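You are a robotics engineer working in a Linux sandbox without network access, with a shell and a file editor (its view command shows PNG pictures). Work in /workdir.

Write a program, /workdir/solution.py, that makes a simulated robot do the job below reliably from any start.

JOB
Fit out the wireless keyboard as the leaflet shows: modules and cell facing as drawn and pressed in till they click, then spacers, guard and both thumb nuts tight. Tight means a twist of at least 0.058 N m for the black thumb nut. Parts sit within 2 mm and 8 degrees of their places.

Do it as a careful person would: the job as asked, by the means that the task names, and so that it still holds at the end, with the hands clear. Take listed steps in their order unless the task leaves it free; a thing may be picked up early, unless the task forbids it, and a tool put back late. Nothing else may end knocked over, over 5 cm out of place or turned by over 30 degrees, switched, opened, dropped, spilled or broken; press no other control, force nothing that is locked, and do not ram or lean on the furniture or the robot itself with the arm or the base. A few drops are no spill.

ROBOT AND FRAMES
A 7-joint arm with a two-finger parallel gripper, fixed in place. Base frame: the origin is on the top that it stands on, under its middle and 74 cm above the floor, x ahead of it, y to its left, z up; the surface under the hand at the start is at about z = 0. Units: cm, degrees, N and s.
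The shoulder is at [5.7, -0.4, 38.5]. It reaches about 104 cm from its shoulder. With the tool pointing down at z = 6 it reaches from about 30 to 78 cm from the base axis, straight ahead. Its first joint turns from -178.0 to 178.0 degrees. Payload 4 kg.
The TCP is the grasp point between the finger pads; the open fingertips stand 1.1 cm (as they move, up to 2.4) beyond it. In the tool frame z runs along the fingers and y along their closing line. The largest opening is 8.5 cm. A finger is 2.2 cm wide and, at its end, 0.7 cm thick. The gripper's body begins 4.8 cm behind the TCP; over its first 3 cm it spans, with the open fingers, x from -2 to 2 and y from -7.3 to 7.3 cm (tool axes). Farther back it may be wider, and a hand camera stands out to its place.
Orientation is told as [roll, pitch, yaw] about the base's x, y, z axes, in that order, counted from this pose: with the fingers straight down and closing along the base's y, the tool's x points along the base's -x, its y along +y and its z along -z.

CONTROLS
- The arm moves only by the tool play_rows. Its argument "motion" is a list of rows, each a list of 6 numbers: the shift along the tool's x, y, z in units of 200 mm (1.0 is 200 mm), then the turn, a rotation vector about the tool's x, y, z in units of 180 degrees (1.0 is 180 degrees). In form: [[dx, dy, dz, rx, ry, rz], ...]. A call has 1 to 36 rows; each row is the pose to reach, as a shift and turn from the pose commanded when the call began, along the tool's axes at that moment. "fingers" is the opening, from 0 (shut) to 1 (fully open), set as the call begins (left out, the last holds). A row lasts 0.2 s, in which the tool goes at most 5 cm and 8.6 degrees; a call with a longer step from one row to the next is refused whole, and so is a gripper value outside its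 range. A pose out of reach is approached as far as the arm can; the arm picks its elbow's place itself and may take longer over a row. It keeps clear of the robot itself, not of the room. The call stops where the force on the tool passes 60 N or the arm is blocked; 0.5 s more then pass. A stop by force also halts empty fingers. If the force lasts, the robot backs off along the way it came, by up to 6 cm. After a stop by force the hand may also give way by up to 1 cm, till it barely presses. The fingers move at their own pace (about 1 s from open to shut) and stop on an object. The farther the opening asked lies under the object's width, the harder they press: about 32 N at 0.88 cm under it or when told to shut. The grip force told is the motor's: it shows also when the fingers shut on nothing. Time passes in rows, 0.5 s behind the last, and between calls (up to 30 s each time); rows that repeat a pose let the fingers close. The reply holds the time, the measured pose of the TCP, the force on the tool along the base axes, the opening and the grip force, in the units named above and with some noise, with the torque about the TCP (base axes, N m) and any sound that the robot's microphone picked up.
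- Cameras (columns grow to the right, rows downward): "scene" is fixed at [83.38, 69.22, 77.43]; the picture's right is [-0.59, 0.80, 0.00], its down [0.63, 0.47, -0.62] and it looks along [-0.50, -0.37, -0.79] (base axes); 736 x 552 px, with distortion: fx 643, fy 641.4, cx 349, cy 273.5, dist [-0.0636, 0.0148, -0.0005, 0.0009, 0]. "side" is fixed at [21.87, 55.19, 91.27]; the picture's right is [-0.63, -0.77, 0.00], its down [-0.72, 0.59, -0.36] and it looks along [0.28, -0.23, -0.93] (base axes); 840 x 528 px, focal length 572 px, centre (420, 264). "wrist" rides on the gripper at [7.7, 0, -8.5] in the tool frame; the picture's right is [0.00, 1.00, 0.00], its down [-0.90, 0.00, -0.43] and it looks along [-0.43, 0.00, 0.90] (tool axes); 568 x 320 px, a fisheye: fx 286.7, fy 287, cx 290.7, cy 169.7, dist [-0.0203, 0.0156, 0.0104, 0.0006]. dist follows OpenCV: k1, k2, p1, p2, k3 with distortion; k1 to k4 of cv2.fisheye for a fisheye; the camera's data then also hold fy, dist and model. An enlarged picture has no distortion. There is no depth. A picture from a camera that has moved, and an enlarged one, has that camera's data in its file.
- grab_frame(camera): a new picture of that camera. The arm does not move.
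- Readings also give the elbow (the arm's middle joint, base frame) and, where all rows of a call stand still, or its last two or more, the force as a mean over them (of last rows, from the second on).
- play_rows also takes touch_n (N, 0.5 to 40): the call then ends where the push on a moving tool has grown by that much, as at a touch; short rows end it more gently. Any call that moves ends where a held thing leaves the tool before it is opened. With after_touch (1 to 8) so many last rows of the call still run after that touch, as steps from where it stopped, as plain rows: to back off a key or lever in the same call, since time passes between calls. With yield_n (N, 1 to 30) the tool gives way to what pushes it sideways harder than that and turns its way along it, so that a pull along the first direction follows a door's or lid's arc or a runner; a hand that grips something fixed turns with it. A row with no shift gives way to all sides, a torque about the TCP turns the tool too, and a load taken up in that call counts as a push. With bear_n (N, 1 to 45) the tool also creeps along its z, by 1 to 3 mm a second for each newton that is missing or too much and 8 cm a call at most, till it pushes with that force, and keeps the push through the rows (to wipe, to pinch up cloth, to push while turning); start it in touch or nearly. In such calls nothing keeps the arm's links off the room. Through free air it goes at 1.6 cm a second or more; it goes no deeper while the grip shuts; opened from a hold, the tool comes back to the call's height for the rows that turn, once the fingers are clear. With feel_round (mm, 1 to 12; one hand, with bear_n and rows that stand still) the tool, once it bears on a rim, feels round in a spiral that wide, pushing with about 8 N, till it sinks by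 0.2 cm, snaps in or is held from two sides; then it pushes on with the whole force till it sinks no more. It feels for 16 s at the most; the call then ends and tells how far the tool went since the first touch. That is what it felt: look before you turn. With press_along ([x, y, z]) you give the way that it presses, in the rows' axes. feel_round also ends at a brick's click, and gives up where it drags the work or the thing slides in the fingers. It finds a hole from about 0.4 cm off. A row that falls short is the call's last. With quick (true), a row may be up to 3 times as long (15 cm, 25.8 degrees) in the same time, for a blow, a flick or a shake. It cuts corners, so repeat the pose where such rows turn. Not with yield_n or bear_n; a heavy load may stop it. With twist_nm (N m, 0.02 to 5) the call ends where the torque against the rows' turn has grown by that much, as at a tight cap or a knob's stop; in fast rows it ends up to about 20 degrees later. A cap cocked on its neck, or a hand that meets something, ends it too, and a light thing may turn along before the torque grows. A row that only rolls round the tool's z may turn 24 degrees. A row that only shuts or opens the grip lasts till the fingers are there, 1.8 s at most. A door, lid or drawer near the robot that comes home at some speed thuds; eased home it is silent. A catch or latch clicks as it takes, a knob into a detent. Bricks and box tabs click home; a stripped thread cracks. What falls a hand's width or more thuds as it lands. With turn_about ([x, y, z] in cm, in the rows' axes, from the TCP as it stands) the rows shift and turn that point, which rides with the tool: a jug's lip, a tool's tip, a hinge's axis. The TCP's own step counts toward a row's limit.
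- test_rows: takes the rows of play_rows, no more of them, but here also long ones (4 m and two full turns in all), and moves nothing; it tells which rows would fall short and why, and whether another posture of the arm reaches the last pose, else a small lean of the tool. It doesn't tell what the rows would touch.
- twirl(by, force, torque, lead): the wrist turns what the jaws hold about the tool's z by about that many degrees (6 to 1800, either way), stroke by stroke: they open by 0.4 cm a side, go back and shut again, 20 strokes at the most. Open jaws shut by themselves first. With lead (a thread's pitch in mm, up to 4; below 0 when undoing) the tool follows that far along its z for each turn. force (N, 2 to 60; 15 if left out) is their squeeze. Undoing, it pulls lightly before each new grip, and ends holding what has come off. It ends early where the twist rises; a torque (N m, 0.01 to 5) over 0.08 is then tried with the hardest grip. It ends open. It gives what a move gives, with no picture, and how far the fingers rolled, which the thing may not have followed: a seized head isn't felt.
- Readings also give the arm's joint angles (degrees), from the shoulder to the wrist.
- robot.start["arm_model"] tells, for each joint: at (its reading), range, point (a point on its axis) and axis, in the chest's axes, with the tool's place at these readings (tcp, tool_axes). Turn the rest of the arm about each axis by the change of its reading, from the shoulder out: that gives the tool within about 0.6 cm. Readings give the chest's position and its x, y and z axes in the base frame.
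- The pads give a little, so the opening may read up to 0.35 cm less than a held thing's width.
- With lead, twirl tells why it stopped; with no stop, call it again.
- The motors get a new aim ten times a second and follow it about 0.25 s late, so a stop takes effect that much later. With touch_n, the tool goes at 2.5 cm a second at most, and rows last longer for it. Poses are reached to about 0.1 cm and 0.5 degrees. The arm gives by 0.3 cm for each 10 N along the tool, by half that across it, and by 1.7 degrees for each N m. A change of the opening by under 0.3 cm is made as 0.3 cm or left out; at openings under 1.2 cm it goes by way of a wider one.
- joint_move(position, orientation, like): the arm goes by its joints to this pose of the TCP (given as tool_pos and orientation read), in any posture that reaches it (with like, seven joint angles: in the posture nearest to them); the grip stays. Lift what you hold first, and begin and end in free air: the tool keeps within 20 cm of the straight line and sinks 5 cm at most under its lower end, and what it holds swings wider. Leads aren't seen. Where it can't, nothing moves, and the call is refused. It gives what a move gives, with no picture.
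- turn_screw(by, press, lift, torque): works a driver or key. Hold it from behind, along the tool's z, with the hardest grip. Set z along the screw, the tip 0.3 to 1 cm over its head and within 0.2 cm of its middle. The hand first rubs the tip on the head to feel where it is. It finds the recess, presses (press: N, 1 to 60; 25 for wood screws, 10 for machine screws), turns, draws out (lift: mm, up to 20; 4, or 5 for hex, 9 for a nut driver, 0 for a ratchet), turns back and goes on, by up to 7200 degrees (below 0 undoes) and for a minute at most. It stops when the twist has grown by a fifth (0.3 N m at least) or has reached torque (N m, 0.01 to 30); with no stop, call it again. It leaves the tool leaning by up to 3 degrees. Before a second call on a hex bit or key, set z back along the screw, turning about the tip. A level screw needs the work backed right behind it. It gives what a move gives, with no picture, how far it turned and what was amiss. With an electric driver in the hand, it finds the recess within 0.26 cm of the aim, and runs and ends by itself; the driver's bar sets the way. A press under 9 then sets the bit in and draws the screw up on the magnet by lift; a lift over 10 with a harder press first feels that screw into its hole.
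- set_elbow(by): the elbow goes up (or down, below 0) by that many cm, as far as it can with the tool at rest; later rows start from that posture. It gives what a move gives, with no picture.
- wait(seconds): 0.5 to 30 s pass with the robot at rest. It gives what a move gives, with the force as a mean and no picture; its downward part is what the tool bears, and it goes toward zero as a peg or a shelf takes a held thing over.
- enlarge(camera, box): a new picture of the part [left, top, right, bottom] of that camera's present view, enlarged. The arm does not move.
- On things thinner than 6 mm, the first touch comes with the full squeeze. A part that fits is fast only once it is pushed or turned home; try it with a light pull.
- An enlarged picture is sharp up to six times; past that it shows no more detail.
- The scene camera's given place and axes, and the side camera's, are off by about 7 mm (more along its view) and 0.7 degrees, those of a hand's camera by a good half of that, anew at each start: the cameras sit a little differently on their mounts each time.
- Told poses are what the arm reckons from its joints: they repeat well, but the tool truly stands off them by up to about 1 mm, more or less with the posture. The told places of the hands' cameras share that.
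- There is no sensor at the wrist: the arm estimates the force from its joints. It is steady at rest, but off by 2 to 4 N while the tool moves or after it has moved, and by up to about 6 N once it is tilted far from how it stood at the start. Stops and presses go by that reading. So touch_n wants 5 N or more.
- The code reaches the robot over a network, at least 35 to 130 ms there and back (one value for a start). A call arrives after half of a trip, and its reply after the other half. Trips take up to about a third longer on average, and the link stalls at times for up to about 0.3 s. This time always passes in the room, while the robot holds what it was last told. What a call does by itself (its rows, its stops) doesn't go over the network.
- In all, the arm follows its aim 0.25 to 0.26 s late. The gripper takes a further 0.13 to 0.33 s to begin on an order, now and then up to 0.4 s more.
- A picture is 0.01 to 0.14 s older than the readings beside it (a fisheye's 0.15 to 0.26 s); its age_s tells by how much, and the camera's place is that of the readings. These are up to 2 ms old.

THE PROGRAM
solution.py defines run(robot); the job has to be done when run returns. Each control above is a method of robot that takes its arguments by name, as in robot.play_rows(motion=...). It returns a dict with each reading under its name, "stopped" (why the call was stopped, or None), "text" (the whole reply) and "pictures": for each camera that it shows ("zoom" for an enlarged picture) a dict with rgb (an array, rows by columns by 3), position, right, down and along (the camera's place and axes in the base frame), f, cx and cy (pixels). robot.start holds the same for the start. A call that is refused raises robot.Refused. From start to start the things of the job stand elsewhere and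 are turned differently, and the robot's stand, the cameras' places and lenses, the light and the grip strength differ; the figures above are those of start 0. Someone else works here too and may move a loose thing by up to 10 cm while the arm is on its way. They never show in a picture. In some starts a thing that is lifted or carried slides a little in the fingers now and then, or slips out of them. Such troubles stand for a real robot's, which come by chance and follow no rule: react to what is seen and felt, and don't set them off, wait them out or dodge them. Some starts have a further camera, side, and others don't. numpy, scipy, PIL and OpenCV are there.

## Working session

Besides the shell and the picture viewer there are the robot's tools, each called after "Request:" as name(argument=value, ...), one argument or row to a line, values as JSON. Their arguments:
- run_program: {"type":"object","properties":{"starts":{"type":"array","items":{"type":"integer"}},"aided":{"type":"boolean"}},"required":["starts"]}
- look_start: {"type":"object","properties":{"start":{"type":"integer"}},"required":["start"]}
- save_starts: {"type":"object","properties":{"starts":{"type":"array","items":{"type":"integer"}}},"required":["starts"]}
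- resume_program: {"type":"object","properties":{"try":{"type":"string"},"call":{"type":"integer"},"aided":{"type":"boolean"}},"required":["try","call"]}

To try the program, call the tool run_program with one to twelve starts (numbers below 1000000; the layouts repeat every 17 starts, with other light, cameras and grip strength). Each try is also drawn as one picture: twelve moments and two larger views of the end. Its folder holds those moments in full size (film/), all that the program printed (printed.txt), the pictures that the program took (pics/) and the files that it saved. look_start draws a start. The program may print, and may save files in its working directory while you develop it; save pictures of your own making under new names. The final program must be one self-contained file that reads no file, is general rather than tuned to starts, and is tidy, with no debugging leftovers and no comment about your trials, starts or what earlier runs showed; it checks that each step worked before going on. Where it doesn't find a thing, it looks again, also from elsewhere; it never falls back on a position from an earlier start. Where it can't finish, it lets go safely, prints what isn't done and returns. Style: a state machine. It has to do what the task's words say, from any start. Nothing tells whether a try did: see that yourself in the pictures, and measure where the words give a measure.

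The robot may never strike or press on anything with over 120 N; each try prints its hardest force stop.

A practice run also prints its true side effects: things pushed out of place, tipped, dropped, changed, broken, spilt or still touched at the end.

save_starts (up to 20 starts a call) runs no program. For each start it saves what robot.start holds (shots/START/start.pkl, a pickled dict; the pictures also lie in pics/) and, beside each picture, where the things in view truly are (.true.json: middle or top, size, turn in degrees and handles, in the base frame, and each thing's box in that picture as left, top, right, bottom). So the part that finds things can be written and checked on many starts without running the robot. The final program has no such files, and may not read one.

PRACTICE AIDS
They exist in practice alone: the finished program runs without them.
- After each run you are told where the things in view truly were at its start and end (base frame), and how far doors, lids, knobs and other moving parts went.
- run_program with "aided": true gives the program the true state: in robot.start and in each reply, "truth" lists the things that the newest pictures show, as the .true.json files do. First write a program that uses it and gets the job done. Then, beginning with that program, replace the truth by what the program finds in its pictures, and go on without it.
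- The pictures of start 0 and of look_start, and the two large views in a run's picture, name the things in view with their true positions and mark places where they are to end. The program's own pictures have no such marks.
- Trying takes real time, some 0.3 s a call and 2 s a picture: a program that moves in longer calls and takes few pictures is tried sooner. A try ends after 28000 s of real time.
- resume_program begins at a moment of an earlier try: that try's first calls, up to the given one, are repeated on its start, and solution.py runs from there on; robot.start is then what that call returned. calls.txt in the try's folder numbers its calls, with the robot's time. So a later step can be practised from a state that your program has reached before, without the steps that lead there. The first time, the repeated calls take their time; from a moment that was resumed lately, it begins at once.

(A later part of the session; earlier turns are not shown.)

```bash
cd /workdir && cat src/s4_plan.py; cat dev/dbg.py; cat dev/sumup.py
```

```text
# ---------------------------------------------------------------- moving about

class Room:
    """What stands where, for keeping clear of it."""

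    def __init__(self):
        self.things = {"stand": (STAND, np.eye(4))}

    def distances(self, points, skip=(), within=8.0):
        """How far each point is from the nearest thing, up to within."""
        least = np.full(len(points), within)
        for name, (shape, T) in self.things.items():
            if name not in skip:
                local = carry(inverse(T), points)
                near = ((local > shape.low - within) & (local < shape.high + within)).all(1)
                if near.any():
                    least[near] = np.minimum(least[near], shape.distance(local[near]))
        return least

    def clearance(self, points, skip=(), within=8.0):
        return min(points[:, 2].min(), self.distances(points, skip, within).min())

    def floor(self, spots, names):
        """The height of the table, or of the top of one of these things, at each spot."""
        eye = np.r_[spots.mean(0), 3000]
        rays = unit(np.c_[spots, np.zeros(len(spots))] - eye)
        depths = [shape.cast(carry(inverse(T), eye), rays @ T[:3, :3])[1] for name, (shape, T) in self.things.items() if name in names]
        return np.maximum(0, eye[2] + np.min(depths, 0) * rays[:, 2])

    def paints_met(self, eye, rays):
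        paints, nearest = np.full(len(rays), "", "U8"), np.full(len(rays), np.inf)
        for shape, T in self.things.values():
            solid, depth = shape.cast(carry(inverse(T), eye), rays @ T[:3, :3])
            paints, nearest = np.where(depth < nearest, shape.paints[solid], paints), np.minimum(depth, nearest)
        return paints

    def in_sight(self, eye, points):
        """Whether neither the leaflet nor the robot's stand hides the points."""
        rays = unit(points - eye)
        return all((shape.cast(carry(inverse(T), eye), rays @ T[:3, :3])[1] > norm(points - eye) - 1).all()
                   for name, (shape, T) in self.things.items() if name in ("leaflet", "stand"))


class Pilot:
    """Takes the hand from one free pose to another."""

    def __init__(self, arm, kinematics, room):
        self.arm, self.kinematics, self.room = arm, kinematics, room
        self.load, self.hub = np.zeros((0, 3)), None

    def hand(self):
        fingers = [skin(*spans, 1.5) for spans in finger_boxes(self.arm.opening)]
        return np.vstack([HAND_BODY, self.load] + fingers)

    def posture(self, T, near=None):
        """The best joint angles for the pose that keep the arm off the room, or None."""
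        def cost(q):
            travel = 0 if near is None else 0.15 * np.abs(q - near).max()
            return abs(q[2]) + 0.5 * abs(q[4]) + 2 * max(0, 25 - abs(q[5])) + 2 * max(0, 20 - self.kinematics.slack(q)) + travel

        for q in sorted(self.kinematics.postures(T), key=cost):
            if self.kinematics.slack(q) > 6 and self.room.clearance(self.kinematics.links(q)[1], ("stand",)) > 6:
                return q
        return None

    def approach(self, T, height, near=None):
        """Joint angles for the pose that much above T, such that the hand can go straight down to T; or None."""
        low = self.posture(T, near)
        high = None if low is None else self.kinematics.nearest(nudged(T, Z * height), low)
        return high if high is not None and np.abs(high - low).max() < 25 and self.kinematics.slack(high) > 6 else None

    def margins(self, q, hand):
        """How far the hand and the arm's links are from the room in this posture."""
        T, links = self.kinematics.links(q)
        return np.array([self.room.clearance(carry(T, hand), within=3.0), self.room.clearance(links, ("stand",))])

    def passable(self, a, b, hand, margins):
        """Whether the joints may run evenly from a to b."""
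        shares = np.linspace(0, 1, int(np.abs(b - a)[:6].max() / 2 + abs(b - a)[6] / 8) + 3)[1:]
        return all((self.margins(a + (b - a) * share, hand) >= margins).all() for share in np.r_[shares[::4], shares])

    def legs(self, a, b):
        """The stops on the even run from a to b, so close together that the tool never swings out far between them."""
        places = np.array([self.kinematics.forward(q)[0][:3, 3] for q in np.linspace(a, b, 9)])
        if places[:, 2].min() > places[[0, -1], 2].min() - 4 and norm(places - np.linspace(places[0], places[-1], 9)).max() < 18:
            return [b]
        return self.legs(a, (a + b) / 2) + self.legs((a + b) / 2, b)

    def raised(self, q, height):
        """As a list, the posture that much higher, drawn in toward the shoulder if need be."""
        T = self.kinematics.forward(q)[0]
        inward = unit((self.kinematics.shoulder - T[:3, 3]) * [1, 1, 0])
        options = (self.kinematics.nearest(nudged(T, Z * height + inward * pull), q) for pull in (0, 3, 7) if height)
        return list(itertools.islice((option for option in options if option is not None), 1))

    def routes(self, a, b):
        """Lists of postures by which to get from a to b, the plainest first."""
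        yield []
        ends = [([], [])]
        for height in (4, 9, 16, 24):
            leave, arrive = self.raised(a, height), self.raised(b, height)
            ends.append((leave, arrive))
            yield from (arrive, leave, leave + arrive)
        dice = np.random.default_rng(0)
        for k in range(200 if self.hub is not None else 0):
            middle = self.hub + dice.normal(size=7) * min(k / 3, 20)
            wrist = slice(6 if k % 2 == 0 else 4, 7)
            middle[wrist] = (a + (b - a) * dice.uniform())[wrist]
            if self.kinematics.slack(middle) > 3:
                yield ends[dice.integers(5)][0] + [middle] + ends[dice.integers(5)][1]

    def gets_to(self, T, q):
        """Goes to the pose, in the posture q, by the plainest free route; tells whether there was one that the robot took."""
        hand = self.hand()
        least = np.minimum(self.margins(self.arm.joints, hand), self.margins(q, hand))
        margins = np.minimum([2.0, 5.5], least - [0.1 + 0.25 * abs(least[0]), 0.5])
        runs = (list(zip([self.arm.joints] + route, route + [q])) for route in self.routes(self.arm.joints, q))
        for route in itertools.islice((route for route in runs if all(self.passable(a, b, hand, margins) for a, b in route)), 3):
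            stops = [stop for a, b in route for stop in self.legs(a, b)][:-1]
            if all(self.arm.swing(self.kinematics.forward(stop)[0], stop) for stop in stops) and self.arm.swing(T, q):
                return True
        return False

    def travel(self, T, q=None):
        q = self.posture(T, self.arm.joints) if q is None else q
        if q is None or not self.gets_to(T, q):
            raise Setback("there is no free way to a pose")

    def gates(self, a, b):
        """The points beside the keyboard by which to go from a to b, so that nothing is carried over the keys."""
        kit = self.room.things["keyboard"][1]
        sides = [np.sign(x) * (abs(x) > 11.5) for x in carry(inverse(kit), [a, b])[:, 0]]
        return [carry(kit, [14 * side, ROW + 1.5, 0]) for side in sides if side and sides[0] != sides[1]]

    def follows(self, path):
        """Whether the arm gets through the poses from its present posture, with its links clear of the room."""
        def clearance(q):
            return self.room.clearance(self.kinematics.links(q)[1], ("stand",))

        q, margin = self.arm.joints, min(6.0, clearance(self.arm.joints) - 0.3)
        for T in path:
            q = self.kinematics.nearest(T, q)
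            if q is None or clearance(q) < margin:
                return False
        return self.arm.reaches(path[:-2:len(path) // 33 + 1] + path[-2:])

    def way(self, T, depth):
        """Poses along which a held part can be carried to T, from where it can go down by depth; or None."""
        here, hand = self.arm.pose, self.hand()
        margin = min(1.5, 0.7 * min(self.room.clearance(carry(end, hand)) for end in (here, T)))
        tilt = turn_of(righting(T[2, :3], here[2, :3]))
        yaw = turn_of(T[:3, :3] @ turn(-tilt) @ here[:3, :3].T)[2]
        points = self.gates(here[:3, 3], T[:3, 3]) + [T[:3, 3]]
        swivel = wrap(heading(T[:3, 3] - self.kinematics.shoulder) - heading(here[:3, 3] - self.kinematics.shoulder))
        sense = np.sign(self.kinematics.forward(self.arm.joints)[2][6, 2])
        for spin in sorted((yaw, yaw - 360 * np.sign(yaw)), key=lambda spin: max(150, abs(self.arm.joints[6] + sense * (spin - swivel)))):
            tests = 0
            for lift, rise_first, slow_turn in itertools.product((0, 1.5, 4, 8, 14), (0, 1), (0, 1)):
                top = max(here[2, 3], T[2, 3]) + lift
                stops = [here[:3, 3]] + [np.r_[point[:2], top] for point in [here[:3, 3]] * rise_first + points] + [T[:3, 3]]
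                shares = np.r_[np.zeros(1 + rise_first), np.linspace(1 / len(points) if slow_turn else 1, 1, len(points)), 1]
                path = []
                for a, b, before, after in zip(stops, stops[1:], shares, shares[1:]):
                    count = int(np.ceil(max(norm(b - a) / 2, (after - before) * (abs(spin) + norm(tilt)) / 7)))
                    path += [pose(point, turn(Z * spin * share) @ here[:3, :3] @ turn(tilt * share)) for point, share in
                             zip(np.linspace(a, b, count + 1)[1:], np.linspace(before, after, count + 1)[1:])]
                if tests < 3 and all(self.room.clearance(carry(S, hand), within=2.0) > margin for S in path):
                    tests += 1
                    if self.follows(path + [T, nudged(T, -Z * depth)]):
                        return path + [T]
        return None


# ---------------------------------------------------------------- choosing grips

Pinch = collections.namedtuple("Pinch", "axes width line seats")
Grasp = collections.namedtuple("Grasp", "grip width opening posture work cost")
HOVER = 3.5
LEAN_BACK, LEAN_FORWARD = 61, 46
POOR_GRIP, ROUGH_WORK = 2.5, 9


def pinches(kind):
    """The ways to close on a part: axes with y along the closing line, and the line on the part that the pads meet."""
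    if kind in SOCKETS:
        half_x, half_y = SHAPES[kind].solids[0].max(0)[:2]
        return [Pinch(turn(Z * 90), 2 * half_x, np.linspace(-X, X, 40) * half_y, True),
                Pinch(np.eye(3), 2 * half_y, np.linspace(-X, X, 40) * half_x, False)]
    if kind == "cell":
        return [Pinch(turn(Y * roll) @ turn(Z * 90), 1.4, np.linspace(-X, X, 40) * 2.4, True) for roll in range(0, 360, 10)] \
            + [Pinch(turn(Y * roll), 4.96, np.linspace(-X, X, 10) * 0.25, False) for roll in (0, 180)]
    if kind == "guard":
        across = {roll: turn(X * roll) @ [0, 2.7, 0] for roll in range(-30, 31, 5)}
        return [Pinch(turn(X * (roll + flip)), 2 * y + abs(z) / 9, np.linspace(-X, X, 100) * 9.7 - Z * (abs(z) + 0.08), roll == 0)
                for roll, (_, y, z) in across.items() for flip in (0, 180)]
    width, ends = (1.2, (-1.0, 1.0)) if kind == "spacer" else (1.6, (-0.28, 0.34))
    return [Pinch(turn(Z * spin), width, np.linspace(*ends, 20)[:, None] * Z, True) for spin in range(0, 180, 15)]


def layings(kind, closing):
    """The ways to lay a part down from a grip: its direction that then points up, and how much work is left."""
    if kind == "cell":
        tilts = {tilt: 1 + 3 * abs(np.sin(np.radians(tilt))) * (abs(closing[1]) < 0.9) for tilt in range(0, 360, 30)}
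        up = np.cross(closing, Y + 1e-3 * X)
    elif abs(closing[2]) > 0.8:
        tilts, up = dict.fromkeys(range(0, 360, 30), 7), X - closing * closing[0]
    else:
        tilts, up = dict(spacer={0: 1, 180: 1, 90: 4, -90: 4}, nut={0: 1, 90: 4, -90: 4, 180: 7},
                         guard={0: 1, 180: 1}).get(kind, {0: 1, 180: 6}), Z - closing * closing[2]
    if kind in SOCKETS and abs(closing[0]) > 0.7:
        # Stood on one end and leaning toward its pins, a module drops onto them.
        tilts.update({side * tilt: 1.3 + tilt / 60 for tilt in range(31, 78, 5) for side in (-1, 1)})
    return [(turn(closing * tilt) @ unit(up), work) for tilt, work in tilts.items()]


def strain(R, up):
    """The cost of the hand's lean, steep where its body or its camera nears the table; infinite beyond that."""
    share = angle(R[:, 2], -up) / (LEAN_BACK if R[:, 0] @ up > 0 else LEAN_FORWARD)
    return 0.3 * share ** 2 + 0.2 * share ** 8 if share < 1.1 else np.inf


def lowest(tips, up, width):
    """How far up the lowest corner of the open fingers lies, if their tips stand there once shut; all in the hand's axes."""
    drawn_back = min(0.1, tip_depth(width) - tip_depth(width + 0.6))
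    return (tips - Z * drawn_back) @ up - PAD_WIDTH / 2 * abs(up[0]) - (width / 2 + 0.5 + PAD_THICKNESS) * abs(up[1])


def likes(kind, any_spin=False):
    """The turns that leave a part as it was."""
    if kind == "cell":
        return [turn(Y * roll) for roll in range(360)]
    spins, flips = dict(spacer=(3 if any_spin else 60, 180), nut=(3 if any_spin else 15, 360), guard=(180, 180)).get(kind, (360, 360))
    return [turn(Z * spin) @ turn(X * flip) for spin in range(0, 360, spins) for flip in range(0, 360, flips)]


def squared(kind, T):
    """For a round part, the same pose with its x axis level."""
    if kind not in ("cell", "spacer", "nut"):
        return T
    axis = Y if kind == "cell" else Z
    across = np.cross(T[:3, :3] @ axis, Z)
    return T if norm(across) < 0.08 else pose(T[:3, 3], righting(T[:3, 0], across * (np.sign(across @ T[:3, 0]) or 1)) @ T[:3, :3])


def at_rest(kind, T, work):
    """Where a part that is let go in the pose T comes to lie, on a floor at the height 0."""
    corners = carry(T, SHAPES[kind].corners)
    pivot = corners[corners[:, 2] < corners[:, 2].min() + 0.05].mean(0)
    R = righting(T[:3, 2] * np.sign(T[2, 2])) if kind in (*SOCKETS, "guard") and work < 3 else np.eye(3)
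    T = pose(pivot - R @ pivot, R) @ T
    return nudged(T, -Z * carry(T, SHAPES[kind].corners)[:, 2].min())


class Planner:
    """Chooses how to take a part: so that it can go straight to its seat, or else be laid down better."""

    def __init__(self, pilot, room):
        self.pilot, self.room = pilot, room

    def options(self, kind, T, pinch, R, floor):
        """For one attitude R of the hand to the part: (cost, where the fingertips stand, the width, the work then left)."""
        world = T[:3, :3] @ R
        tips = box(ladder(2.61, 0.2) * SHAPES[kind].bulk, [0], ladder(1.81, 0.05))
        line = pinch.line @ pinch.axes.T @ R
        inside = np.minimum(PAD_WIDTH / 2 - np.abs(line[:, 0] - tips[:, :1]), tips[:, 2:] - line[:, 2])
        met = inside > 0.04
        bite, length = inside.max(1), met.mean(1) * norm(line[-1] - line[0])
        off_centre = norm(met @ line / np.maximum(met.sum(1), 1)[:, None])
        cost = 3 * np.exp(-np.maximum(bite, 0) / 0.08) + 0.1 / (length + 0.02) + 0.12 * off_centre + 0.04 * norm(tips) \
            + strain(world, Z) + 0.8 * abs(world[2, 1])
< truncated lines 272-277 >
...x, 0, z]), world[2], pinch.width) > floor + 0.07]
        for up, work in layings(kind, R[:, 1]):
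            if strain(R, up) < 0.51:
                fall = np.maximum(0, (SHAPES[kind].corners @ up).min() + 0.08 - lowest(tips, up @ R, pinch.width))
                total = np.where(fall < 0.6, cost + work + 1.5 * fall + 1.3 * strain(R, up), np.inf).reshape(27, -1)
                best = total.argmin(1) + np.arange(27) * total.shape[1]
                found += [(total.flat[k], tips[k], pinch.width, work) for k in np.r_[best, best - 6] if total.flat[k] < work + 4]
        return found

    def neat_grips(self, kind, T, floor):
        """The grips that lie flat on the part's sides: the hand's axes in the part's frame, each with its options."""
        for pinch in pinches(kind):
            closing, up = pinch.axes[:, 1], T[2, :3]
            axes = pinch.axes if pinch.seats or abs(closing @ up) > 0.2 else righting(closing, closing - up * (closing @ up)) @ pinch.axes
            for side, lean in itertools.product((0, 180), range(-180, 180, 5)):
                R = axes @ turn(Y * lean) @ hand_axes(side)
                if strain(R, up) < np.inf and abs(R[:, 1] @ up) < 0.6:
                    yield R, self.options(kind, T, pinch, R, floor)

    def rough_grips(self, kind, T, floor):
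        """Grips from any side. The part may turn in the jaws, so they only serve to move it into the open."""
        level_axis = T[:3, np.abs(T[2, :2]).argmin()]
        for azimuth, pitch, roll in itertools.product(range(0, 360, 15), (0, -20, 20, 40), (0, -12, 12, -25, 25)):
            world = hand_axes(heading(level_axis) + azimuth, pitch, roll)
            R, options = T[:3, :3].T @ world, []
            dots = SHAPES[kind].dots @ R
            for x in ladder(0.8 + 0.8 * (kind == "cell"), 0.4):
                between = dots[np.abs(dots[:, 0] - x) < PAD_WIDTH / 2 - 0.05]
                low, high = between[:, 1].min(), between[:, 1].max()
                contacts = between[between[:, 1] < low + 0.03], between[between[:, 1] > high - 0.03]
                skew = norm((contacts[0].mean(0) - contacts[1].mean(0))[::2]) / (high - low)
                cost = ROUGH_WORK + 0.6 * skew + 0.4 * abs(x) + strain(world, Z) + 0.8 * abs(world[2, 1])
                deepest = max(np.percentile(contact[:, 2], 25) for contact in contacts)
                options += [(cost + 3 * np.exp(-bite / 0.12), np.array([x, (low + high) / 2, deepest + bite]), high - low, ROUGH_WORK)
                            for bite in (0.6, 0.4, 0.28, 0.2, 0.14, 0.08) if 0.6 < high - low < FULL_OPENING - 1.2]
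            yield R, [option for option in options if T[2, 3] + lowest(option[1], world[2], option[2]) > floor + 0.07]

    def cheapest(self, name, kind, T, grips, shunned=(), margin=0.08):
        """The cheapest of the grips that the room and the arm allow; those like the shunned ones cost more."""
        true, T, found = T, squared(kind, T), []
        for k, (R, options) in enumerate(grips(kind, T, self.room.floor(T[None, :2, 3], ("board",))[0])):
            world = T[:3, :3] @ R
            penalty = sum(0.6 for old in shunned if norm(turn_of(world @ old[:3, :3].T)) < 20)
            penalty += norm(turn_of(world @ self.pilot.arm.pose[:3, :3].T)) / 4000
            found += [(cost + penalty, k, R, *rest) for cost, *rest in options]
        best, postures = None, {}
        for cost, k, R, tips, width, work in sorted(found, key=lambda option: option[0]):
            if best and cost >= best.cost:
                break
            if postures.get(k, True) is None:
                continue
            hand = T @ pose(R @ (tips - Z * tip_depth(width)), R)
            body = self.room.clearance(carry(hand, HAND_BODY), (name,), 2.0)
            if body < -1.0:
                postures[k] = None
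            for play, extra in ((1.1, 0), (0.6, 0.15)) * int(body > 0.9):
                fingers = carry(hand, finger_points(round(width + play, 1)))
                free = self.room.distances(fingers, (name, "board"), 0.6).min()
                total = cost + extra + 1.2 * (0.6 - free) ** 2
                if (not best or total < best.cost) and free > margin and self.room.clearance(fingers, (name,), 0.6) > min(margin, 0.04) \
                        and self.room.clearance(fingers + Z * HOVER / 2, (name,), 0.6) > margin \
                        and all(SHAPES[kind].distance(carry(inverse(true), fingers + Z * rise)).min() > 0 for rise in (0, 0.5, 1, 2)):
                    if k not in postures:
                        postures[k] = self.pilot.approach(hand, HOVER, self.pilot.arm.joints)
                    if postures[k] is not None:
                        best = Grasp(inverse(true) @ hand, width, width + play, postures[k], work, total)
        return best

    def choose(self, name, kind, T, shunned):
        """A neat grasp if there is a sound one; else a rough one, or one for which the fingers have to squeeze by."""
        grasps = []
        for margin, grips in itertools.product((0.08, -0.1), [self.neat_grips] + [self.rough_grips] * (kind != "guard")):
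            grasp = self.cheapest(name, kind, T, grips, shunned, margin)
            if grasp and grasp.cost - grasp.work < POOR_GRIP:
                return grasp
            grasps += [grasp] if grasp else []
        return min(grasps, key=lambda grasp: grasp.cost - grasp.work, default=None)

    def seatings(self, step, seat, held, width):
        """The held part's poses on its seat that leave room for the hand to set it down, the handiest first."""
        name, kind, ways = step.name, step.kind, []
        for like in likes(kind) if kind != "nut" or norm(held[:2, 3]) < 0.15 else ():
            T = seat @ pose(R=like) @ inverse(held)
            lean = angle(T[:3, 2], -Z)
            if lean < (4 if kind == "nut" else 8):
                ways.append((lean + norm(gap(self.pilot.arm.pose, T)[3:]) / 200, T))
        fingers = finger_points(round(width + 0.7, 2))
        return [T @ held for _, T in sorted(ways, key=lambda way: way[0]) if self.room.clearance(carry(T, HAND_BODY), (name,), 2.0) > 0.9
                and self.room.clearance(carry(T, fingers) + Z * step.landing, (name,), 0.6) > 0]

    def free_spots(self, name, need):
        """Places on the board with that much room round them, near the hand and within easy reach."""
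        local = box(np.arange(-27, 27.1, 0.5), np.arange(-8, 9.1, 0.5), [BOARD_TOP + 0.5])
        spots = carry(self.room.things["board"][1], local)
        free = np.minimum(self.room.distances(spots, ("board", name), 5.0), (BOARD.high[:2] - np.abs(local[:, :2])).min(1))
        out = norm((spots - self.pilot.kinematics.shoulder)[:, :2])
        merit = np.minimum(free, need) - 0.02 * norm(spots - self.pilot.arm.pose[:3, 3]) - 0.2 * np.maximum(0, np.abs(out - 49) - 16)
        spots, merit = spots[free > 0.5 * need], merit[free > 0.5 * need]
        return spots[distinct(spots[:, None] / 13, merit, 50)] - Z * 0.5

    def berths(self, name, kind, rest, room):
        """The frames to which the pose rest may be moved: on the rails for the guard, else on free places of the board."""
        board, centred = self.room.things["board"][1], pose(-rest[:3, 3] * [1, 1, 0])
        if kind == "guard":
            return [[board @ pose([0, RAILS, RAIL_TOP], turn(Z * (azimuth - heading(rest[:3, 0])))) @ centred for azimuth in (0, 180)]]
        return [[pose(spot, turn(Z * azimuth)) @ centred for azimuth in range(0, 360, 30)]
                for spot in self.free_spots(name, SHAPES[kind].radius + room)]

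    def settings(self, name, kind, held, width):
        """The ways to set the held part on a free place: the work then left, the hand's pose, and where the part comes to lie."""
        hand, corners, fingers = self.pilot.arm.pose, carry(held, SHAPES[kind].corners), finger_points(round(width + 0.7, 2))
        ways = []
        for up, work in [(held[:3, :3] @ up, work) for up, work in layings(kind, held[1, :3])] + [(hand[2, :3], ROUGH_WORK - 1)]:
            fall = max(0.05, (corners @ up).min() + 0.08 - (fingers @ up).min())
            cost = work + 1.5 * fall + 0.5 * strain(np.eye(3), up)
            if cost < np.inf and fall < 0.9:
                ways.append((cost, work, pose(Z * (fall - (corners @ up).min()), righting(up))))
        for _, work, tilted in sorted(ways, key=lambda way: way[0]):
            rest = at_rest(kind, tilted @ held, work)
            for frames in self.berths(name, kind, rest, 1.0 if work == 1 else 2.0):
                for frame in sorted(frames, key=lambda frame: norm(gap(hand, frame @ tilted)[3:])):
                    T = frame @ tilted
                    if self.room.clearance(carry(T, HAND_BODY), (name,), 2.0) > 0.9 and self.room.distances(
                            carry(T, np.vstack([fingers, corners])), ("board", name), 1.0).min() > (0.05 if kind == "guard" else 0.5):
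                        if self.pilot.posture(T) is not None:
                            yield work, T, frame @ rest

    def laying(self, name, kind, held, width):
        """A setting after which the part is easily taken again: the way to above it, the hand's pose, and the part's."""
        settings = self.settings(name, kind, held, width)
        for _ in range(8):
            rated = []
            for work, T, rest in itertools.islice(settings, 12):
                after = self.cheapest(name, kind, rest, self.neat_grips)
                rated.append((after.cost if after else 20, T, rest))
                if rated[-1][0] < 0.4:
                    break
            for cost, T, rest in sorted(rated, key=lambda entry: entry[0])[:4]:
                way = cost < (0.8 if work < 3 else work) and self.pilot.way(nudged(T, Z * HOVER), HOVER)
                if way:
                    note(f"lay work {work:.1f} then {cost:.2f} lean {angle(T[:3, 2], -Z):.0f}", carry(inverse(self.room.things["board"][1]), rest[:3, 3]), len(rated))  #dbg
                    return way, T, rest
        for _, T, rest in itertools.islice(self.settings(name, kind, held, width), 0, 400, 5):
            way = self.pilot.way(nudged(T, Z * HOVER), HOVER)
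            if way:
                return way, T, rest
        raise Setback("there is no free place to lay the part down")

import pickle, time
np.set_printoptions(precision=2, suppress=True, linewidth=200)
LOG = []
def note(*items):
    LOG.append("   " + " ".join(str(np.round(i, 2) if isinstance(i, (np.ndarray, float)) else i) for i in items))
KEPT, CALLS = [], [0]
NAMED = dict(SHAPES, OBSTACLE=OBSTACLE, LEAFLET=LEAFLET, ZONE=LEAFLET_ZONE, STAND=STAND, SURROUNDINGS=SURROUNDINGS, BOARD=BOARD, FIXTURES=FIXTURES, KEYBOARD=KEYBOARD)
PLAIN = lambda job: {k: v for k, v in vars(job).items() if k not in ("arm", "room", "pilot", "eyes", "planner", "finder", "cameras", "todo", "first")}
def keep(job, state):
    TRACE.append(f"== [{len(KEPT)}] {state.__name__}")
    note(f"== [{len(KEPT)}] call {CALLS[0]} {state.__name__} {job.todo[0].name if job.todo else ''} t={job.arm.reply['t']:.0f}")
    KEPT.append(pickle.dumps(dict(call=CALLS[0], state=state.__name__, todo=len(job.todo), plain=PLAIN(job), hub=job.pilot.hub, clicks=job.arm.clicks, reply={k: v for k, v in job.arm.reply.items() if k != "pictures"},
        eyes=(job.eyes.corrections, job.eyes.white, job.eyes.mount), things={n: ([k for k, v in NAMED.items() if v is s][0], T) for n, (s, T) in job.room.things.items()})))
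_print = print
def print(*a):
    _print(*a) if not str(a[0]).startswith(" ") else None; LOG.append("!! " + " ".join(map(str, a)))
SHOTS, TRACE = [], []
class Counting:
    def __init__(self, robot, start):
        self.robot, self.start, self.Refused = robot, start, robot.Refused
    def __getattr__(self, name):
        def call(**kw):
            r = getattr(self.robot, name)(**kw)
            CALLS[0] += 1
            if "tool_pos" in r and name != "enlarge":
                last = np.array(kw["motion"][-1]) * [20, 20, 20, 180, 180, 180] if "motion" in kw else ""
                TRACE.append(f"{CALLS[0]} t={r['t']:.1f} {name} {len(kw.get('motion', ''))} {last} { {k: (round(v, 2) if isinstance(v, float) else v) for k, v in kw.items() if k not in ('motion', 'like', 'position', 'orientation')} } -> {r['tool_pos']} {r['orientation']} F{r['force']} M{r['ft_torque']} o={r['opening']} {r['stopped'] or ''} {[l for l in r['text'].split(chr(10)) if 'heard' in l] or ''}")
            if name == "enlarge":
                p = dict(r["pictures"]["zoom"]); p["rgb"] = cv2.imencode(".jpg", p["rgb"], [1, 98])[1]
                SHOTS.append(dict(call=CALLS[0], pic=p, tool=JOB[0].arm.pose, opening=JOB[0].arm.opening, truth=r.get("truth"), cam=kw["camera"])); note(f"(pic {len(SHOTS) - 1})")
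            return r
        return call
JOB = [None]
RESUME = None
def run(robot):
    start = robot.start
    if RESUME:
        start = pickle.loads(RESUME[0]); S = pickle.loads(RESUME[1])
        for c in start["pictures"].values(): c["rgb"] = np.zeros(c["rgb"], np.uint8)
    JOB[0] = job = Job(Counting(robot, start))
    if RESUME:
        vars(job).update(S["plain"]); job.todo = STEPS[len(STEPS) - S["todo"]:]; job.pilot.hub = S["hub"]; job.arm.note(S["reply"]); job.arm.clicks = S["clicks"]; job.arm.still = False
        job.eyes.corrections, job.eyes.white, job.eyes.mount = S["eyes"]; job.room.things.update({n: (NAMED[k], T) for n, (k, T) in S["things"].items()})
        job.furnish(job.kit) if "surroundings" not in job.room.things else 0; job.room.things["keyboard"] = KEYBOARD, S["things"]["keyboard"][1]
        job.hold(job.held, job.width); job.first = getattr(job, S["state"]); CALLS[0] = S["call"]
        if len(RESUME) > 2: job.todo = job.todo[:RESUME[2]]
    try:
        job.run()
    finally:
        slim = dict(start, pictures={k: dict(v, rgb=v["rgb"].shape) for k, v in start["pictures"].items()})
        pickle.dump((pickle.dumps(slim), KEPT), open("states.pkl", "wb")); pickle.dump(SHOTS, open("shots.pkl", "wb"))
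        open("trace.txt", "w").write("\n".join(TRACE) + "\n")
        open("log.txt", "w").write("\n".join(LOG).replace("\n   (pic", " (pic") + "\n")
"""setbacks and oddities of the given run numbers"""
import sys,glob,re
for n in sys.argv[1:]:
    for run in sorted(glob.glob(f'/workdir/runs/{int(n):03d}_*')):
        L=open(run+'/log.txt').read().split('\n'); T=open(run+'/trace.txt').read().split('\n')
        print('##',run.split('/')[-1],[l for l in L if l.strip()][-1], 'snaps',sum('snap' in l for l in L), 'felt',sum('felt round' in l for l in L))
        state=''
        for l in L:
            if l.startswith('   =='): state=l.split('call')[0].strip()+l.split('call')[1].split('t=')[0]
            if l.startswith('!! ') and not l.startswith('!!  ') and 'fitted' not in l or 'heard' in l and 'snap' not in l: print('    ',state,l[3:130])
        for l in T:
            if 'blocked' in l or 'passed' in l or 'force on the tool passed' in l: print('    T',l[:40],l[-170:])
```

Request:
run_program(
  starts=[150,151,152,153,154,155,156,157,158,159,160,161],
)

```text
start 150: the program ran to its end; ended at 1197 s after 508 calls; force stops 0; side effects: none; picture: runs/053_start150/film.png
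truly, at the start (base frame, cm): clear guard plate middle [45.0, 24.7, 1.9], turned 180.0 degrees; brass spacer middle [25.4, 43.3, 2.0], turned -25.0 degrees; brass spacer middle [24.1, 25.0, 2.0], turned -142.0 degrees; blue controller module middle [58.7, 24.9, 1.6], turned -118.0 degrees; red radio module middle [67.8, 44.2, 1.6], turned -46.0 degrees; purple display module middle [65.5, 27.1, 1.6], turned 32.0 degrees; green cell middle [59.2, 40.8, 1.7], turned 109.0 degrees; black thumb nut middle [22.4, 19.0, 0.8], turned -77.0 degrees; black thumb nut middle [29.3, 38.2, 1.7], turned 167.0 degrees
truly, at the end (base frame, cm): clear guard plate middle [45.0, 33.8, 4.3], turned -180.0 degrees; brass spacer middle [35.5, 33.8, 3.2], turned 0.0 degrees; brass spacer middle [54.4, 33.8, 3.2], turned 179.0 degrees; blue controller module middle [46.6, 33.8, 3.0], turned 180.0 degrees; red radio module middle [42.7, 33.8, 2.9], turned 180.0 degrees; purple display module middle [39.0, 33.8, 2.9], turned 180.0 degrees; green cell middle [50.8, 33.8, 3.1], turned 180.0 degrees; black thumb nut middle [54.4, 33.8, 5.1], turned -157.0 degrees; black thumb nut middle [35.6, 33.8, 5.1], turned 120.0 degrees; wireless keyboard middle [45.0, 37.4, 3.0], turned 180.0 degrees; green kit board middle [45.0, 33.2, 1.0], turned -180.0 degrees; leaflet middle [53.5, 6.8, 13.3], turned 173.0 degrees
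The keyboard is fitted out.

start 151: the program ran to its end; ended at 1462 s after 585 calls; force stops 0; side effects: none; picture: runs/053_start151/film.png
truly, at the start (base frame, cm): clear guard plate middle [29.7, 45.0, 1.9], turned 90.0 degrees; brass spacer middle [30.6, 65.5, 2.0], turned -84.0 degrees; brass spacer middle [24.3, 60.5, 0.5], turned 90.0 degrees; blue controller module middle [28.4, 31.3, 1.6], turned 110.0 degrees; red radio module middle [38.6, 24.8, 1.6], turned -117.0 degrees; purple display module middle [33.3, 14.8, 0.7], turned -4.0 degrees; green cell middle [42.8, 30.7, 1.7], turned -178.0 degrees; black thumb nut middle [37.5, 64.5, 1.7], turned -155.0 degrees; black thumb nut middle [41.1, 65.8, 1.7], turned 76.0 degrees; green plug middle [41.5, -13.5, 0.5], turned 90.0 degrees; wireless keyboard middle [42.4, 45.0, 3.0], turned 90.0 degrees
truly, at the end (base frame, cm): clear guard plate middle [38.8, 45.0, 4.3], turned 90.0 degrees; brass spacer middle [38.8, 54.4, 3.2], turned -89.0 degrees; brass spacer middle [38.7, 35.7, 3.2], turned -150.0 degrees; blue controller module middle [38.7, 43.4, 3.0], turned 90.0 degrees; red radio module middle [38.8, 47.3, 2.9], turned 90.0 degrees; purple display module middle [38.8, 51.0, 2.9], turned 90.0 degrees; green cell middle [38.8, 39.2, 3.1], turned 90.0 degrees; black thumb nut middle [38.8, 35.6, 5.1], turned 162.0 degrees; black thumb nut middle [38.8, 54.4, 5.1], turned -3.0 degrees; wireless keyboard middle [42.4, 45.0, 3.0], turned 90.0 degrees; green kit board middle [38.2, 45.0, 1.0], turned 90.0 degrees; leaflet middle [12.0, 35.2, 13.3], turned 83.0 degrees
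bring: stopped in row 3: the held thing left the tool; the commanded pose is now the measured one
pick: the blue module is not where it was
pick: stopped in row 5: the held thing left the tool; the commanded pose is now the measured one
The keyboard is fitted out.

start 152: the program ran to its end; ended at 1284 s after 523 calls; force stops 0; side effects: none; picture: runs/053_start152/film.png
truly, at the start (base frame, cm): clear guard plate middle [42.2, 21.4, 1.9], turned 45.0 degrees; brass spacer middle [53.8, 31.3, 2.0], turned 65.0 degrees; brass spacer middle [62.5, 27.9, 2.0], turned 46.0 degrees; blue controller module middle [36.8, -2.0, 1.6], turned 94.0 degrees; red radio module middle [41.8, -4.7, 1.6], turned -50.0 degrees; purple display module middle [33.7, -7.8, 1.6], turned 166.0 degrees; green cell middle [45.9, -0.8, 1.7], turned -124.0 degrees; black thumb nut middle [67.7, 24.8, 1.7], turned -55.0 degrees; black thumb nut middle [54.4, 37.5, 1.7], turned -10.0 degrees; wireless keyboard middle [51.2, 12.5, 3.0], turned 45.0 degrees; green kit board middle [48.2, 15.4, 1.0], turned 45.0 degrees; leaflet middle [26.3, 29.9, 13.3], turned 45.0 degrees
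truly, at the end (base frame, cm): clear guard plate middle [48.7, 15.0, 4.3], turned 45.0 degrees; brass spacer middle [42.0, 8.4, 3.2], turned 103.0 degrees; brass spacer middle [55.3, 21.7, 3.2], turned 45.0 degrees; blue controller module middle [47.5, 13.9, 3.0], turned 45.0 degrees; red radio module middle [50.3, 16.6, 2.9], turned 45.0 degrees; purple display module middle [52.9, 19.3, 2.9], turned 45.0 degrees; green cell middle [44.6, 10.9, 3.1], turned 46.0 degrees; black thumb nut middle [55.3, 21.7, 5.1], turned -99.0 degrees; black thumb nut middle [42.0, 8.4, 5.1], turned -42.0 degrees; wireless keyboard middle [51.2, 12.5, 3.0], turned 45.0 degrees; green kit board middle [48.2, 15.4, 1.0], turned 45.0 degrees; leaflet middle [26.3, 29.9, 13.3], turned 45.0 degrees
bring: stopped in row 19: the held thing left the tool; the commanded pose is now the measured one
bring: stopped in row 8: the held thing left the tool; the commanded pose is now the measured one
bring: stopped in row 7: the held thing left the tool; the commanded pose is now the measured one
The keyboard is fitted out.

start 153: the program ran to its end; ended at 1178 s after 497 calls; force stops 0; side effects: none; picture: runs/053_start153/film.png
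truly, at the start (base frame, cm): clear guard plate middle [45.0, 24.7, 1.9], turned 180.0 degrees; brass spacer middle [31.9, 31.4, 2.0], turned -162.0 degrees; brass spacer middle [31.8, 38.6, 2.0], turned -14.0 degrees; blue controller module middle [65.9, 43.3, 1.6], turned 28.0 degrees; red radio module middle [61.1, 24.4, 1.6], turned -95.0 degrees; purple display module middle [66.6, 18.6, 0.6], turned 94.0 degrees; green cell middle [58.6, 32.2, 1.7], turned -168.0 degrees; black thumb nut middle [21.4, 44.3, 1.7], turned -78.0 degrees; black thumb nut middle [32.2, 35.1, 1.7], turned 78.0 degrees; leaflet middle [45.6, 6.1, 13.3], turned -180.0 degrees; green kit board middle [45.0, 33.2, 1.0], turned 180.0 degrees
truly, at the end (base frame, cm): clear guard plate middle [45.0, 33.8, 4.3], turned 180.0 degrees; brass spacer middle [54.4, 33.8, 3.2], turned -120.0 degrees; brass spacer middle [35.6, 33.7, 3.2], turned -1.0 degrees; blue controller module middle [46.6, 33.7, 3.0], turned 180.0 degrees; red radio module middle [42.7, 33.8, 2.9], turned 180.0 degrees; purple display module middle [39.0, 33.8, 2.9], turned 180.0 degrees; green cell middle [50.8, 33.7, 3.1], turned 180.0 degrees; black thumb nut middle [35.6, 33.8, 5.1], turned -110.0 degrees; black thumb nut middle [54.4, 33.7, 5.1], turned 36.0 degrees; wireless keyboard middle [45.0, 37.3, 3.0], turned 180.0 degrees; green kit board middle [45.0, 33.2, 1.0], turned -180.0 degrees; leaflet middle [45.6, 6.1, 13.3], turned -180.0 degrees
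The keyboard is fitted out.

start 154: the program ran to its end; ended at 1205 s after 516 calls; force stops 0; side effects: none; picture: runs/053_start154/film.png
truly, at the start (base frame, cm): clear guard plate middle [45.0, 24.7, 1.9], turned 180.0 degrees; brass spacer middle [27.9, 22.9, 2.0], turned 25.0 degrees; brass spacer middle [20.6, 41.6, 2.0], turned 60.0 degrees; blue controller module middle [65.1, 42.6, 1.6], turned -6.0 degrees; red radio module middle [59.3, 23.9, 1.6], turned 10.0 degrees; purple display module middle [70.6, 41.0, 1.6], turned 88.0 degrees; green cell middle [59.4, 36.9, 1.7], turned 11.0 degrees; black thumb nut middle [29.1, 43.0, 1.7], turned 169.0 degrees; black thumb nut middle [21.6, 32.4, 1.7], turned 159.0 degrees
truly, at the end (base frame, cm): clear guard plate middle [45.0, 33.8, 4.3], turned 180.0 degrees; brass spacer middle [35.5, 33.8, 3.2], turned 0.0 degrees; brass spacer middle [54.4, 33.8, 3.2], turned 60.0 degrees; blue controller module middle [46.6, 33.8, 3.0], turned 180.0 degrees; red radio module middle [42.7, 33.8, 2.9], turned 180.0 degrees; purple display module middle [39.0, 33.8, 2.9], turned 180.0 degrees; green cell middle [50.8, 33.8, 3.1], turned -180.0 degrees; black thumb nut middle [35.6, 33.8, 5.1], turned 160.0 degrees; black thumb nut middle [54.4, 33.8, 5.1], turned 128.0 degrees; wireless keyboard middle [45.0, 37.4, 3.0], turned 180.0 degrees; green kit board middle [45.0, 33.2, 1.0], turned 180.0 degrees; leaflet middle [53.6, 6.2, 13.3], turned -171.0 degrees
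pick: the blue module is not where it was
line_up: the right thumb nut has slid in the fingers
The keyboard is fitted out.

start 155: the program ran to its end; ended at 1237 s after 520 calls; force stops 0; side effects: none; picture: runs/053_start155/film.png
truly, at the start (base frame, cm): clear guard plate middle [49.3, 14.4, 1.9], turned 45.0 degrees; brass spacer middle [56.1, 28.6, 0.5], turned 21.0 degrees; brass spacer middle [80.4, 17.6, 2.0], turned 76.0 degrees; blue controller module middle [38.3, -6.3, 1.6], turned 161.0 degrees; red radio module middle [52.7, -13.8, 0.6], turned 138.0 degrees; purple display module middle [44.6, -6.9, 1.6], turned 55.0 degrees; green cell middle [45.8, -0.8, 1.7], turned -146.0 degrees; black thumb nut middle [67.2, 31.1, 1.7], turned -34.0 degrees; black thumb nut middle [69.8, 25.0, 1.7], turned -58.0 degrees; leaflet middle [37.0, 27.3, 13.3], turned 43.0 degrees; green kit board middle [55.3, 8.4, 1.0], turned 45.0 degrees; wireless keyboard middle [58.3, 5.4, 3.0], turned 45.0 degrees
truly, at the end (base frame, cm): clear guard plate middle [55.7, 8.0, 4.3], turned 45.0 degrees; brass spacer middle [49.0, 1.2, 3.2], turned 166.0 degrees; brass spacer middle [62.3, 14.6, 3.2], turned 105.0 degrees; blue controller module middle [54.5, 6.8, 3.0], turned 45.0 degrees; red radio module middle [57.3, 9.6, 2.9], turned 45.0 degrees; purple display module middle [59.9, 12.2, 2.9], turned 45.0 degrees; green cell middle [51.6, 3.8, 3.1], turned 45.0 degrees; black thumb nut middle [49.0, 1.3, 5.1], turned -67.0 degrees; black thumb nut middle [62.3, 14.6, 5.1], turned -98.0 degrees; wireless keyboard middle [58.2, 5.4, 3.0], turned 45.0 degrees; green kit board middle [55.3, 8.4, 1.0], turned 45.0 degrees; leaflet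 middle [37.0, 27.3, 13.3], turned 43.0 degrees
The keyboard is fitted out.

start 156: the program ran to its end; ended at 1143 s after 483 calls; force stops 0; side effects: none; picture: runs/053_start156/film.png
truly, at the start (base frame, cm): clear guard plate middle [45.0, 24.7, 1.9], turned 180.0 degrees; brass spacer middle [30.2, 43.6, 2.0], turned -84.0 degrees; brass spacer middle [32.7, 30.2, 2.0], turned 75.0 degrees; blue controller module middle [66.5, 43.7, 1.6], turned 13.0 degrees; red radio module middle [66.5, 26.6, 1.6], turned 127.0 degrees; purple display module middle [67.1, 34.2, 1.6], turned -102.0 degrees; green cell middle [60.1, 42.8, 1.7], turned -130.0 degrees; black thumb nut middle [24.4, 33.9, 1.7], turned -14.0 degrees; black thumb nut middle [20.9, 33.6, 1.7], turned 41.0 degrees; wireless keyboard middle [45.0, 37.4, 3.0], turned 180.0 degrees; green kit board middle [45.0, 33.2, 1.0], turned 180.0 degrees
truly, at the end (base frame, cm): clear guard plate middle [45.1, 33.8, 4.3], turned -180.0 degrees; brass spacer middle [35.6, 33.7, 3.2], turned -59.0 degrees; brass spacer middle [54.4, 33.7, 3.2], turned 60.0 degrees; blue controller module middle [46.6, 33.7, 3.0], turned -180.0 degrees; red radio module middle [42.7, 33.8, 2.9], turned 180.0 degrees; purple display module middle [39.0, 33.8, 2.9], turned -180.0 degrees; green cell middle [50.8, 33.8, 3.1], turned 180.0 degrees; black thumb nut middle [35.6, 33.8, 5.1], turned -38.0 degrees; black thumb nut middle [54.4, 33.8, 5.1], turned 2.0 degrees; wireless keyboard middle [45.0, 37.4, 3.0], turned -180.0 degrees; green kit board middle [45.0, 33.2, 1.0], turned 180.0 degrees; leaflet middle [51.7, 7.6, 13.3], turned -176.0 degrees
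pick: the left spacer is not where it was
The keyboard is fitted out.

start 157: the program ran to its end; ended at 1240 s after 531 calls; force stops 0; side effects: none; picture: runs/053_start157/film.png
truly, at the start (base frame, cm): clear guard plate middle [49.3, 14.4, 1.9], turned 45.0 degrees; brass spacer middle [74.2, 18.0, 2.0], turned 69.0 degrees; brass spacer middle [67.3, 16.0, 2.0], turned -175.0 degrees; blue controller module middle [32.9, 1.1, 1.6], turned -7.0 degrees; red radio module middle [45.7, -13.9, 1.6], turned 49.0 degrees; purple display module middle [40.4, -19.8, 0.6], turned -98.0 degrees; green cell middle [46.6, -5.5, 1.7], turned -64.0 degrees; black thumb nut middle [75.5, 23.1, 1.7], turned -21.0 degrees; black thumb nut middle [71.1, 25.0, 1.7], turned 65.0 degrees; wireless keyboard middle [58.3, 5.4, 3.0], turned 45.0 degrees; green kit board middle [55.3, 8.3, 1.0], turned 45.0 degrees; leaflet middle [45.5, 33.9, 13.3], turned 39.0 degrees
truly, at the end (base frame, cm): clear guard plate middle [55.6, 7.9, 4.3], turned 45.0 degrees; brass spacer middle [49.1, 1.3, 3.2], turned 45.0 degrees; brass spacer middle [62.3, 14.5, 3.2], turned -135.0 degrees; blue controller module middle [54.6, 6.8, 3.0], turned 45.0 degrees; red radio module middle [57.3, 9.6, 2.9], turned 45.0 degrees; purple display module middle [60.0, 12.2, 2.9], turned 45.0 degrees; green cell middle [51.6, 3.8, 3.1], turned 45.0 degrees; black thumb nut middle [49.1, 1.3, 5.1], turned -53.0 degrees; black thumb nut middle [62.4, 14.6, 5.1], turned 26.0 degrees; wireless keyboard middle [58.3, 5.4, 3.0], turned 45.0 degrees; green kit board middle [55.3, 8.3, 1.0], turned 45.0 degrees; leaflet middle [45.5, 33.9, 13.3], turned 39.0 degrees
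The keyboard is fitted out.

start 158: the program ran to its end; ended at 1372 s after 583 calls; force stops 0; side effects: none; picture: runs/053_start158/film.png
truly, at the start (base frame, cm): clear guard plate middle [49.3, 14.4, 1.9], turned 45.0 degrees; brass spacer middle [61.7, 32.0, 1.1], turned 171.0 degrees; brass spacer middle [73.5, 13.0, 2.0], turned 27.0 degrees; blue controller module middle [41.3, -2.4, 1.6], turned -127.0 degrees; red radio module middle [39.1, 2.8, 1.6], turned -81.0 degrees; purple display module middle [30.8, 1.6, 1.0], turned -92.0 degrees; green cell middle [45.8, -6.9, 1.7], turned 45.0 degrees; black thumb nut middle [68.2, 22.6, 1.7], turned 153.0 degrees; black thumb nut middle [68.9, 12.7, 1.7], turned -41.0 degrees; leaflet middle [43.5, 32.6, 13.3], turned 42.0 degrees; green kit board middle [55.3, 8.4, 1.0], turned 45.0 degrees; wireless keyboard middle [58.3, 5.4, 3.0], turned 45.0 degrees
truly, at the end (base frame, cm): clear guard plate middle [55.8, 8.0, 4.3], turned 45.0 degrees; brass spacer middle [49.1, 1.3, 3.2], turned 165.0 degrees; brass spacer middle [62.4, 14.6, 3.2], turned 45.0 degrees; blue controller module middle [54.6, 6.8, 3.0], turned 45.0 degrees; red radio module middle [57.4, 9.6, 2.9], turned 45.0 degrees; purple display module middle [60.0, 12.2, 2.9], turned 45.0 degrees; green cell middle [51.6, 3.9, 3.1], turned 45.0 degrees; black thumb nut middle [62.4, 14.6, 5.1], turned 133.0 degrees; black thumb nut middle [49.1, 1.3, 5.1], turned -80.0 degrees; wireless keyboard middle [58.3, 5.4, 3.0], turned 45.0 degrees; green kit board middle [55.3, 8.4, 1.0], turned 45.0 degrees; leaflet middle [43.5, 32.6, 13.3], turned 42.0 degrees
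pick: the red module was not made out between the fingers
pick: the left spacer is not where it was
lay_down: stopped in row 11: the held thing left the tool; the commanded pose is now the measured one
The keyboard is fitted out.

start 159: the program ran to its end; ended at 1042 s after 414 calls; force stops 0; side effects: none; picture: runs/053_start159/film.png
truly, at the start (base frame, cm): clear guard plate middle [29.7, 40.0, 1.9], turned 90.0 degrees; brass spacer middle [37.4, 58.0, 2.0], turned -144.0 degrees; brass spacer middle [26.0, 64.3, 1.0], turned -140.0 degrees; blue controller module middle [47.6, 18.2, 1.6], turned 38.0 degrees; red radio module middle [34.7, 25.1, 1.6], turned 151.0 degrees; purple display module middle [26.9, 22.1, 1.6], turned 53.0 degrees; green cell middle [42.2, 22.5, 1.7], turned 90.0 degrees; black thumb nut middle [34.2, 53.1, 1.7], turned -143.0 degrees; black thumb nut middle [30.2, 59.7, 1.7], turned 63.0 degrees; leaflet middle [11.5, 42.4, 13.3], turned 86.0 degrees; green kit board middle [38.2, 40.0, 1.0], turned 90.0 degrees
truly, at the end (base frame, cm): clear guard plate middle [38.7, 40.0, 4.3], turned 90.0 degrees; brass spacer middle [38.7, 30.6, 3.2], turned -150.0 degrees; brass spacer middle [38.8, 49.4, 3.2], turned -134.0 degrees; blue controller module middle [38.7, 38.4, 3.0], turned 90.0 degrees; red radio module middle [38.8, 42.3, 2.9], turned 90.0 degrees; purple display module middle [38.8, 46.0, 2.9], turned 90.0 degrees; green cell middle [38.8, 34.2, 3.1], turned 90.0 degrees; black thumb nut middle [38.8, 49.4, 5.1], turned 176.0 degrees; black thumb nut middle [38.8, 30.6, 5.1], turned 21.0 degrees; wireless keyboard middle [42.4, 40.0, 3.0], turned 90.0 degrees; green kit board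 middle [38.2, 40.0, 1.0], turned 90.0 degrees; leaflet middle [11.5, 42.4, 13.3], turned 86.0 degrees
The keyboard is fitted out.

start 160: the program ran to its end; ended at 1373 s after 592 calls; force stops 0; side effects: none; picture: runs/053_start160/film.png
truly, at the start (base frame, cm): clear guard plate middle [24.7, 45.0, 1.9], turned 90.0 degrees; brass spacer middle [43.0, 61.8, 2.0], turned -100.0 degrees; brass spacer middle [45.6, 70.0, 1.0], turned -52.0 degrees; blue controller module middle [19.2, 29.9, 0.5], turned 170.0 degrees; red radio module middle [43.2, 25.3, 1.6], turned 80.0 degrees; purple display module middle [26.9, 31.1, 1.6], turned -166.0 degrees; green cell middle [42.0, 29.8, 1.7], turned -86.0 degrees; black thumb nut middle [20.2, 67.9, 0.8], turned -90.0 degrees; black thumb nut middle [23.2, 62.1, 1.7], turned -14.0 degrees; leaflet middle [7.3, 48.2, 13.3], turned 92.0 degrees
truly, at the end (base frame, cm): clear guard plate middle [33.8, 45.0, 4.3], turned 90.0 degrees; brass spacer middle [33.8, 54.4, 3.2], turned -91.0 degrees; brass spacer middle [33.8, 35.6, 3.2], turned 30.0 degrees; blue controller module middle [33.8, 43.4, 3.0], turned 90.0 degrees; red radio module middle [33.8, 47.3, 2.9], turned 90.0 degrees; purple display module middle [33.8, 51.0, 2.9], turned 90.0 degrees; green cell middle [33.8, 39.2, 3.1], turned 90.0 degrees; black thumb nut middle [33.8, 35.6, 5.1], turned -93.0 degrees; black thumb nut middle [33.8, 54.4, 5.1], turned -46.0 degrees; wireless keyboard middle [37.4, 45.0, 3.0], turned 90.0 degrees; green kit board middle [33.2, 45.0, 1.0], turned 90.0 degrees; leaflet middle [7.3, 48.2, 13.3], turned 92.0 degrees
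The keyboard is fitted out.

start 161: the program ran to its end; ended at 1138 s after 462 calls; force stops 0; side effects: none; picture: runs/053_start161/film.png
truly, at the start (base frame, cm): clear guard plate middle [49.3, 14.4, 1.9], turned 45.0 degrees; brass spacer middle [75.7, 14.8, 2.0], turned -135.0 degrees; brass spacer middle [64.1, 27.8, 2.0], turned -148.0 degrees; blue controller module middle [45.6, -11.6, 1.6], turned 62.0 degrees; red radio module middle [37.3, 6.1, 1.6], turned 57.0 degrees; purple display module middle [32.7, -11.1, 0.6], turned -136.0 degrees; green cell middle [44.8, -1.8, 1.7], turned -56.0 degrees; black thumb nut middle [78.7, 17.5, 1.7], turned -159.0 degrees; black thumb nut middle [69.2, 20.0, 1.7], turned -40.0 degrees; wireless keyboard middle [58.3, 5.4, 3.0], turned 45.0 degrees; green kit board middle [55.3, 8.4, 1.0], turned 45.0 degrees; leaflet middle [36.5, 27.6, 13.3], turned 43.0 degrees
truly, at the end (base frame, cm): clear guard plate middle [55.8, 8.0, 4.3], turned 45.0 degrees; brass spacer middle [49.1, 1.3, 3.2], turned -135.0 degrees; brass spacer middle [62.5, 14.6, 3.2], turned -135.0 degrees; blue controller module middle [54.6, 6.8, 3.0], turned 45.0 degrees; red radio module middle [57.4, 9.6, 2.9], turned 45.0 degrees; purple display module middle [60.0, 12.2, 2.9], turned 45.0 degrees; green cell middle [51.6, 3.9, 3.1], turned 45.0 degrees; black thumb nut middle [49.1, 1.3, 5.1], turned 173.0 degrees; black thumb nut middle [62.4, 14.6, 5.1], turned -82.0 degrees; wireless keyboard middle [58.3, 5.4, 3.0], turned 45.0 degrees; green kit board middle [55.3, 8.4, 1.0], turned 45.0 degrees; leaflet middle [36.5, 27.6, 13.3], turned 43.0 degrees
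The keyboard is fitted out.
```

```bash
cd /workdir && python dev/sumup.py 53
```

```text
## 053_start150 !! The keyboard is fitted out. snaps 4 felt 0
## 053_start151 !! The keyboard is fitted out. snaps 4 felt 1
     == [5] 110 bring blue module  bring: stopped in row 3: the held thing left the tool; the commanded pose is now the measured one
     == [14] 174 pick blue module  pick: the blue module is not where it was
     == [49] 365 pick left spacer  pick: stopped in row 5: the held thing left the tool; the commanded pose is now the measured one
## 053_start152 !! The keyboard is fitted out. snaps 4 felt 1
     == [21] 196 bring purple module  bring: stopped in row 19: the held thing left the tool; the commanded pose is now the measured one
     == [36] 286 bring cell  bring: stopped in row 8: the held thing left the tool; the commanded pose is now the measured one
     == [48] 350 bring left spacer  bring: stopped in row 7: the held thing left the tool; the commanded pose is now the measured one
## 053_start153 !! The keyboard is fitted out. snaps 4 felt 0
## 053_start154 !! The keyboard is fitted out. snaps 4 felt 0
     == [4] 99 pick blue module  pick: the blue module is not where it was
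     == [76] 459 line_up right thumb nut  line_up: the right thumb nut has slid in the fingers
## 053_start155 !! The keyboard is fitted out. snaps 4 felt 0
## 053_start156 !! The keyboard is fitted out. snaps 4 felt 1
     == [39] 300 pick left spacer  pick: the left spacer is not where it was
## 053_start157 !! The keyboard is fitted out. snaps 4 felt 1
## 053_start158 !! The keyboard is fitted out. snaps 4 felt 1
     == [12] 166 pick red module  pick: the red module was not made out between the fingers
     == [43] 346 pick left spacer  pick: the left spacer is not where it was
     == [47] 373 lay_down left spacer  lay_down: stopped in row 11: the held thing left the tool; the commanded pose is now the measured one
## 053_start159 !! The keyboard is fitted out. snaps 4 felt 1
## 053_start160 !! The keyboard is fitted out. snaps 4 felt 0
## 053_start161 !! The keyboard is fitted out. snaps 4 felt 0
```

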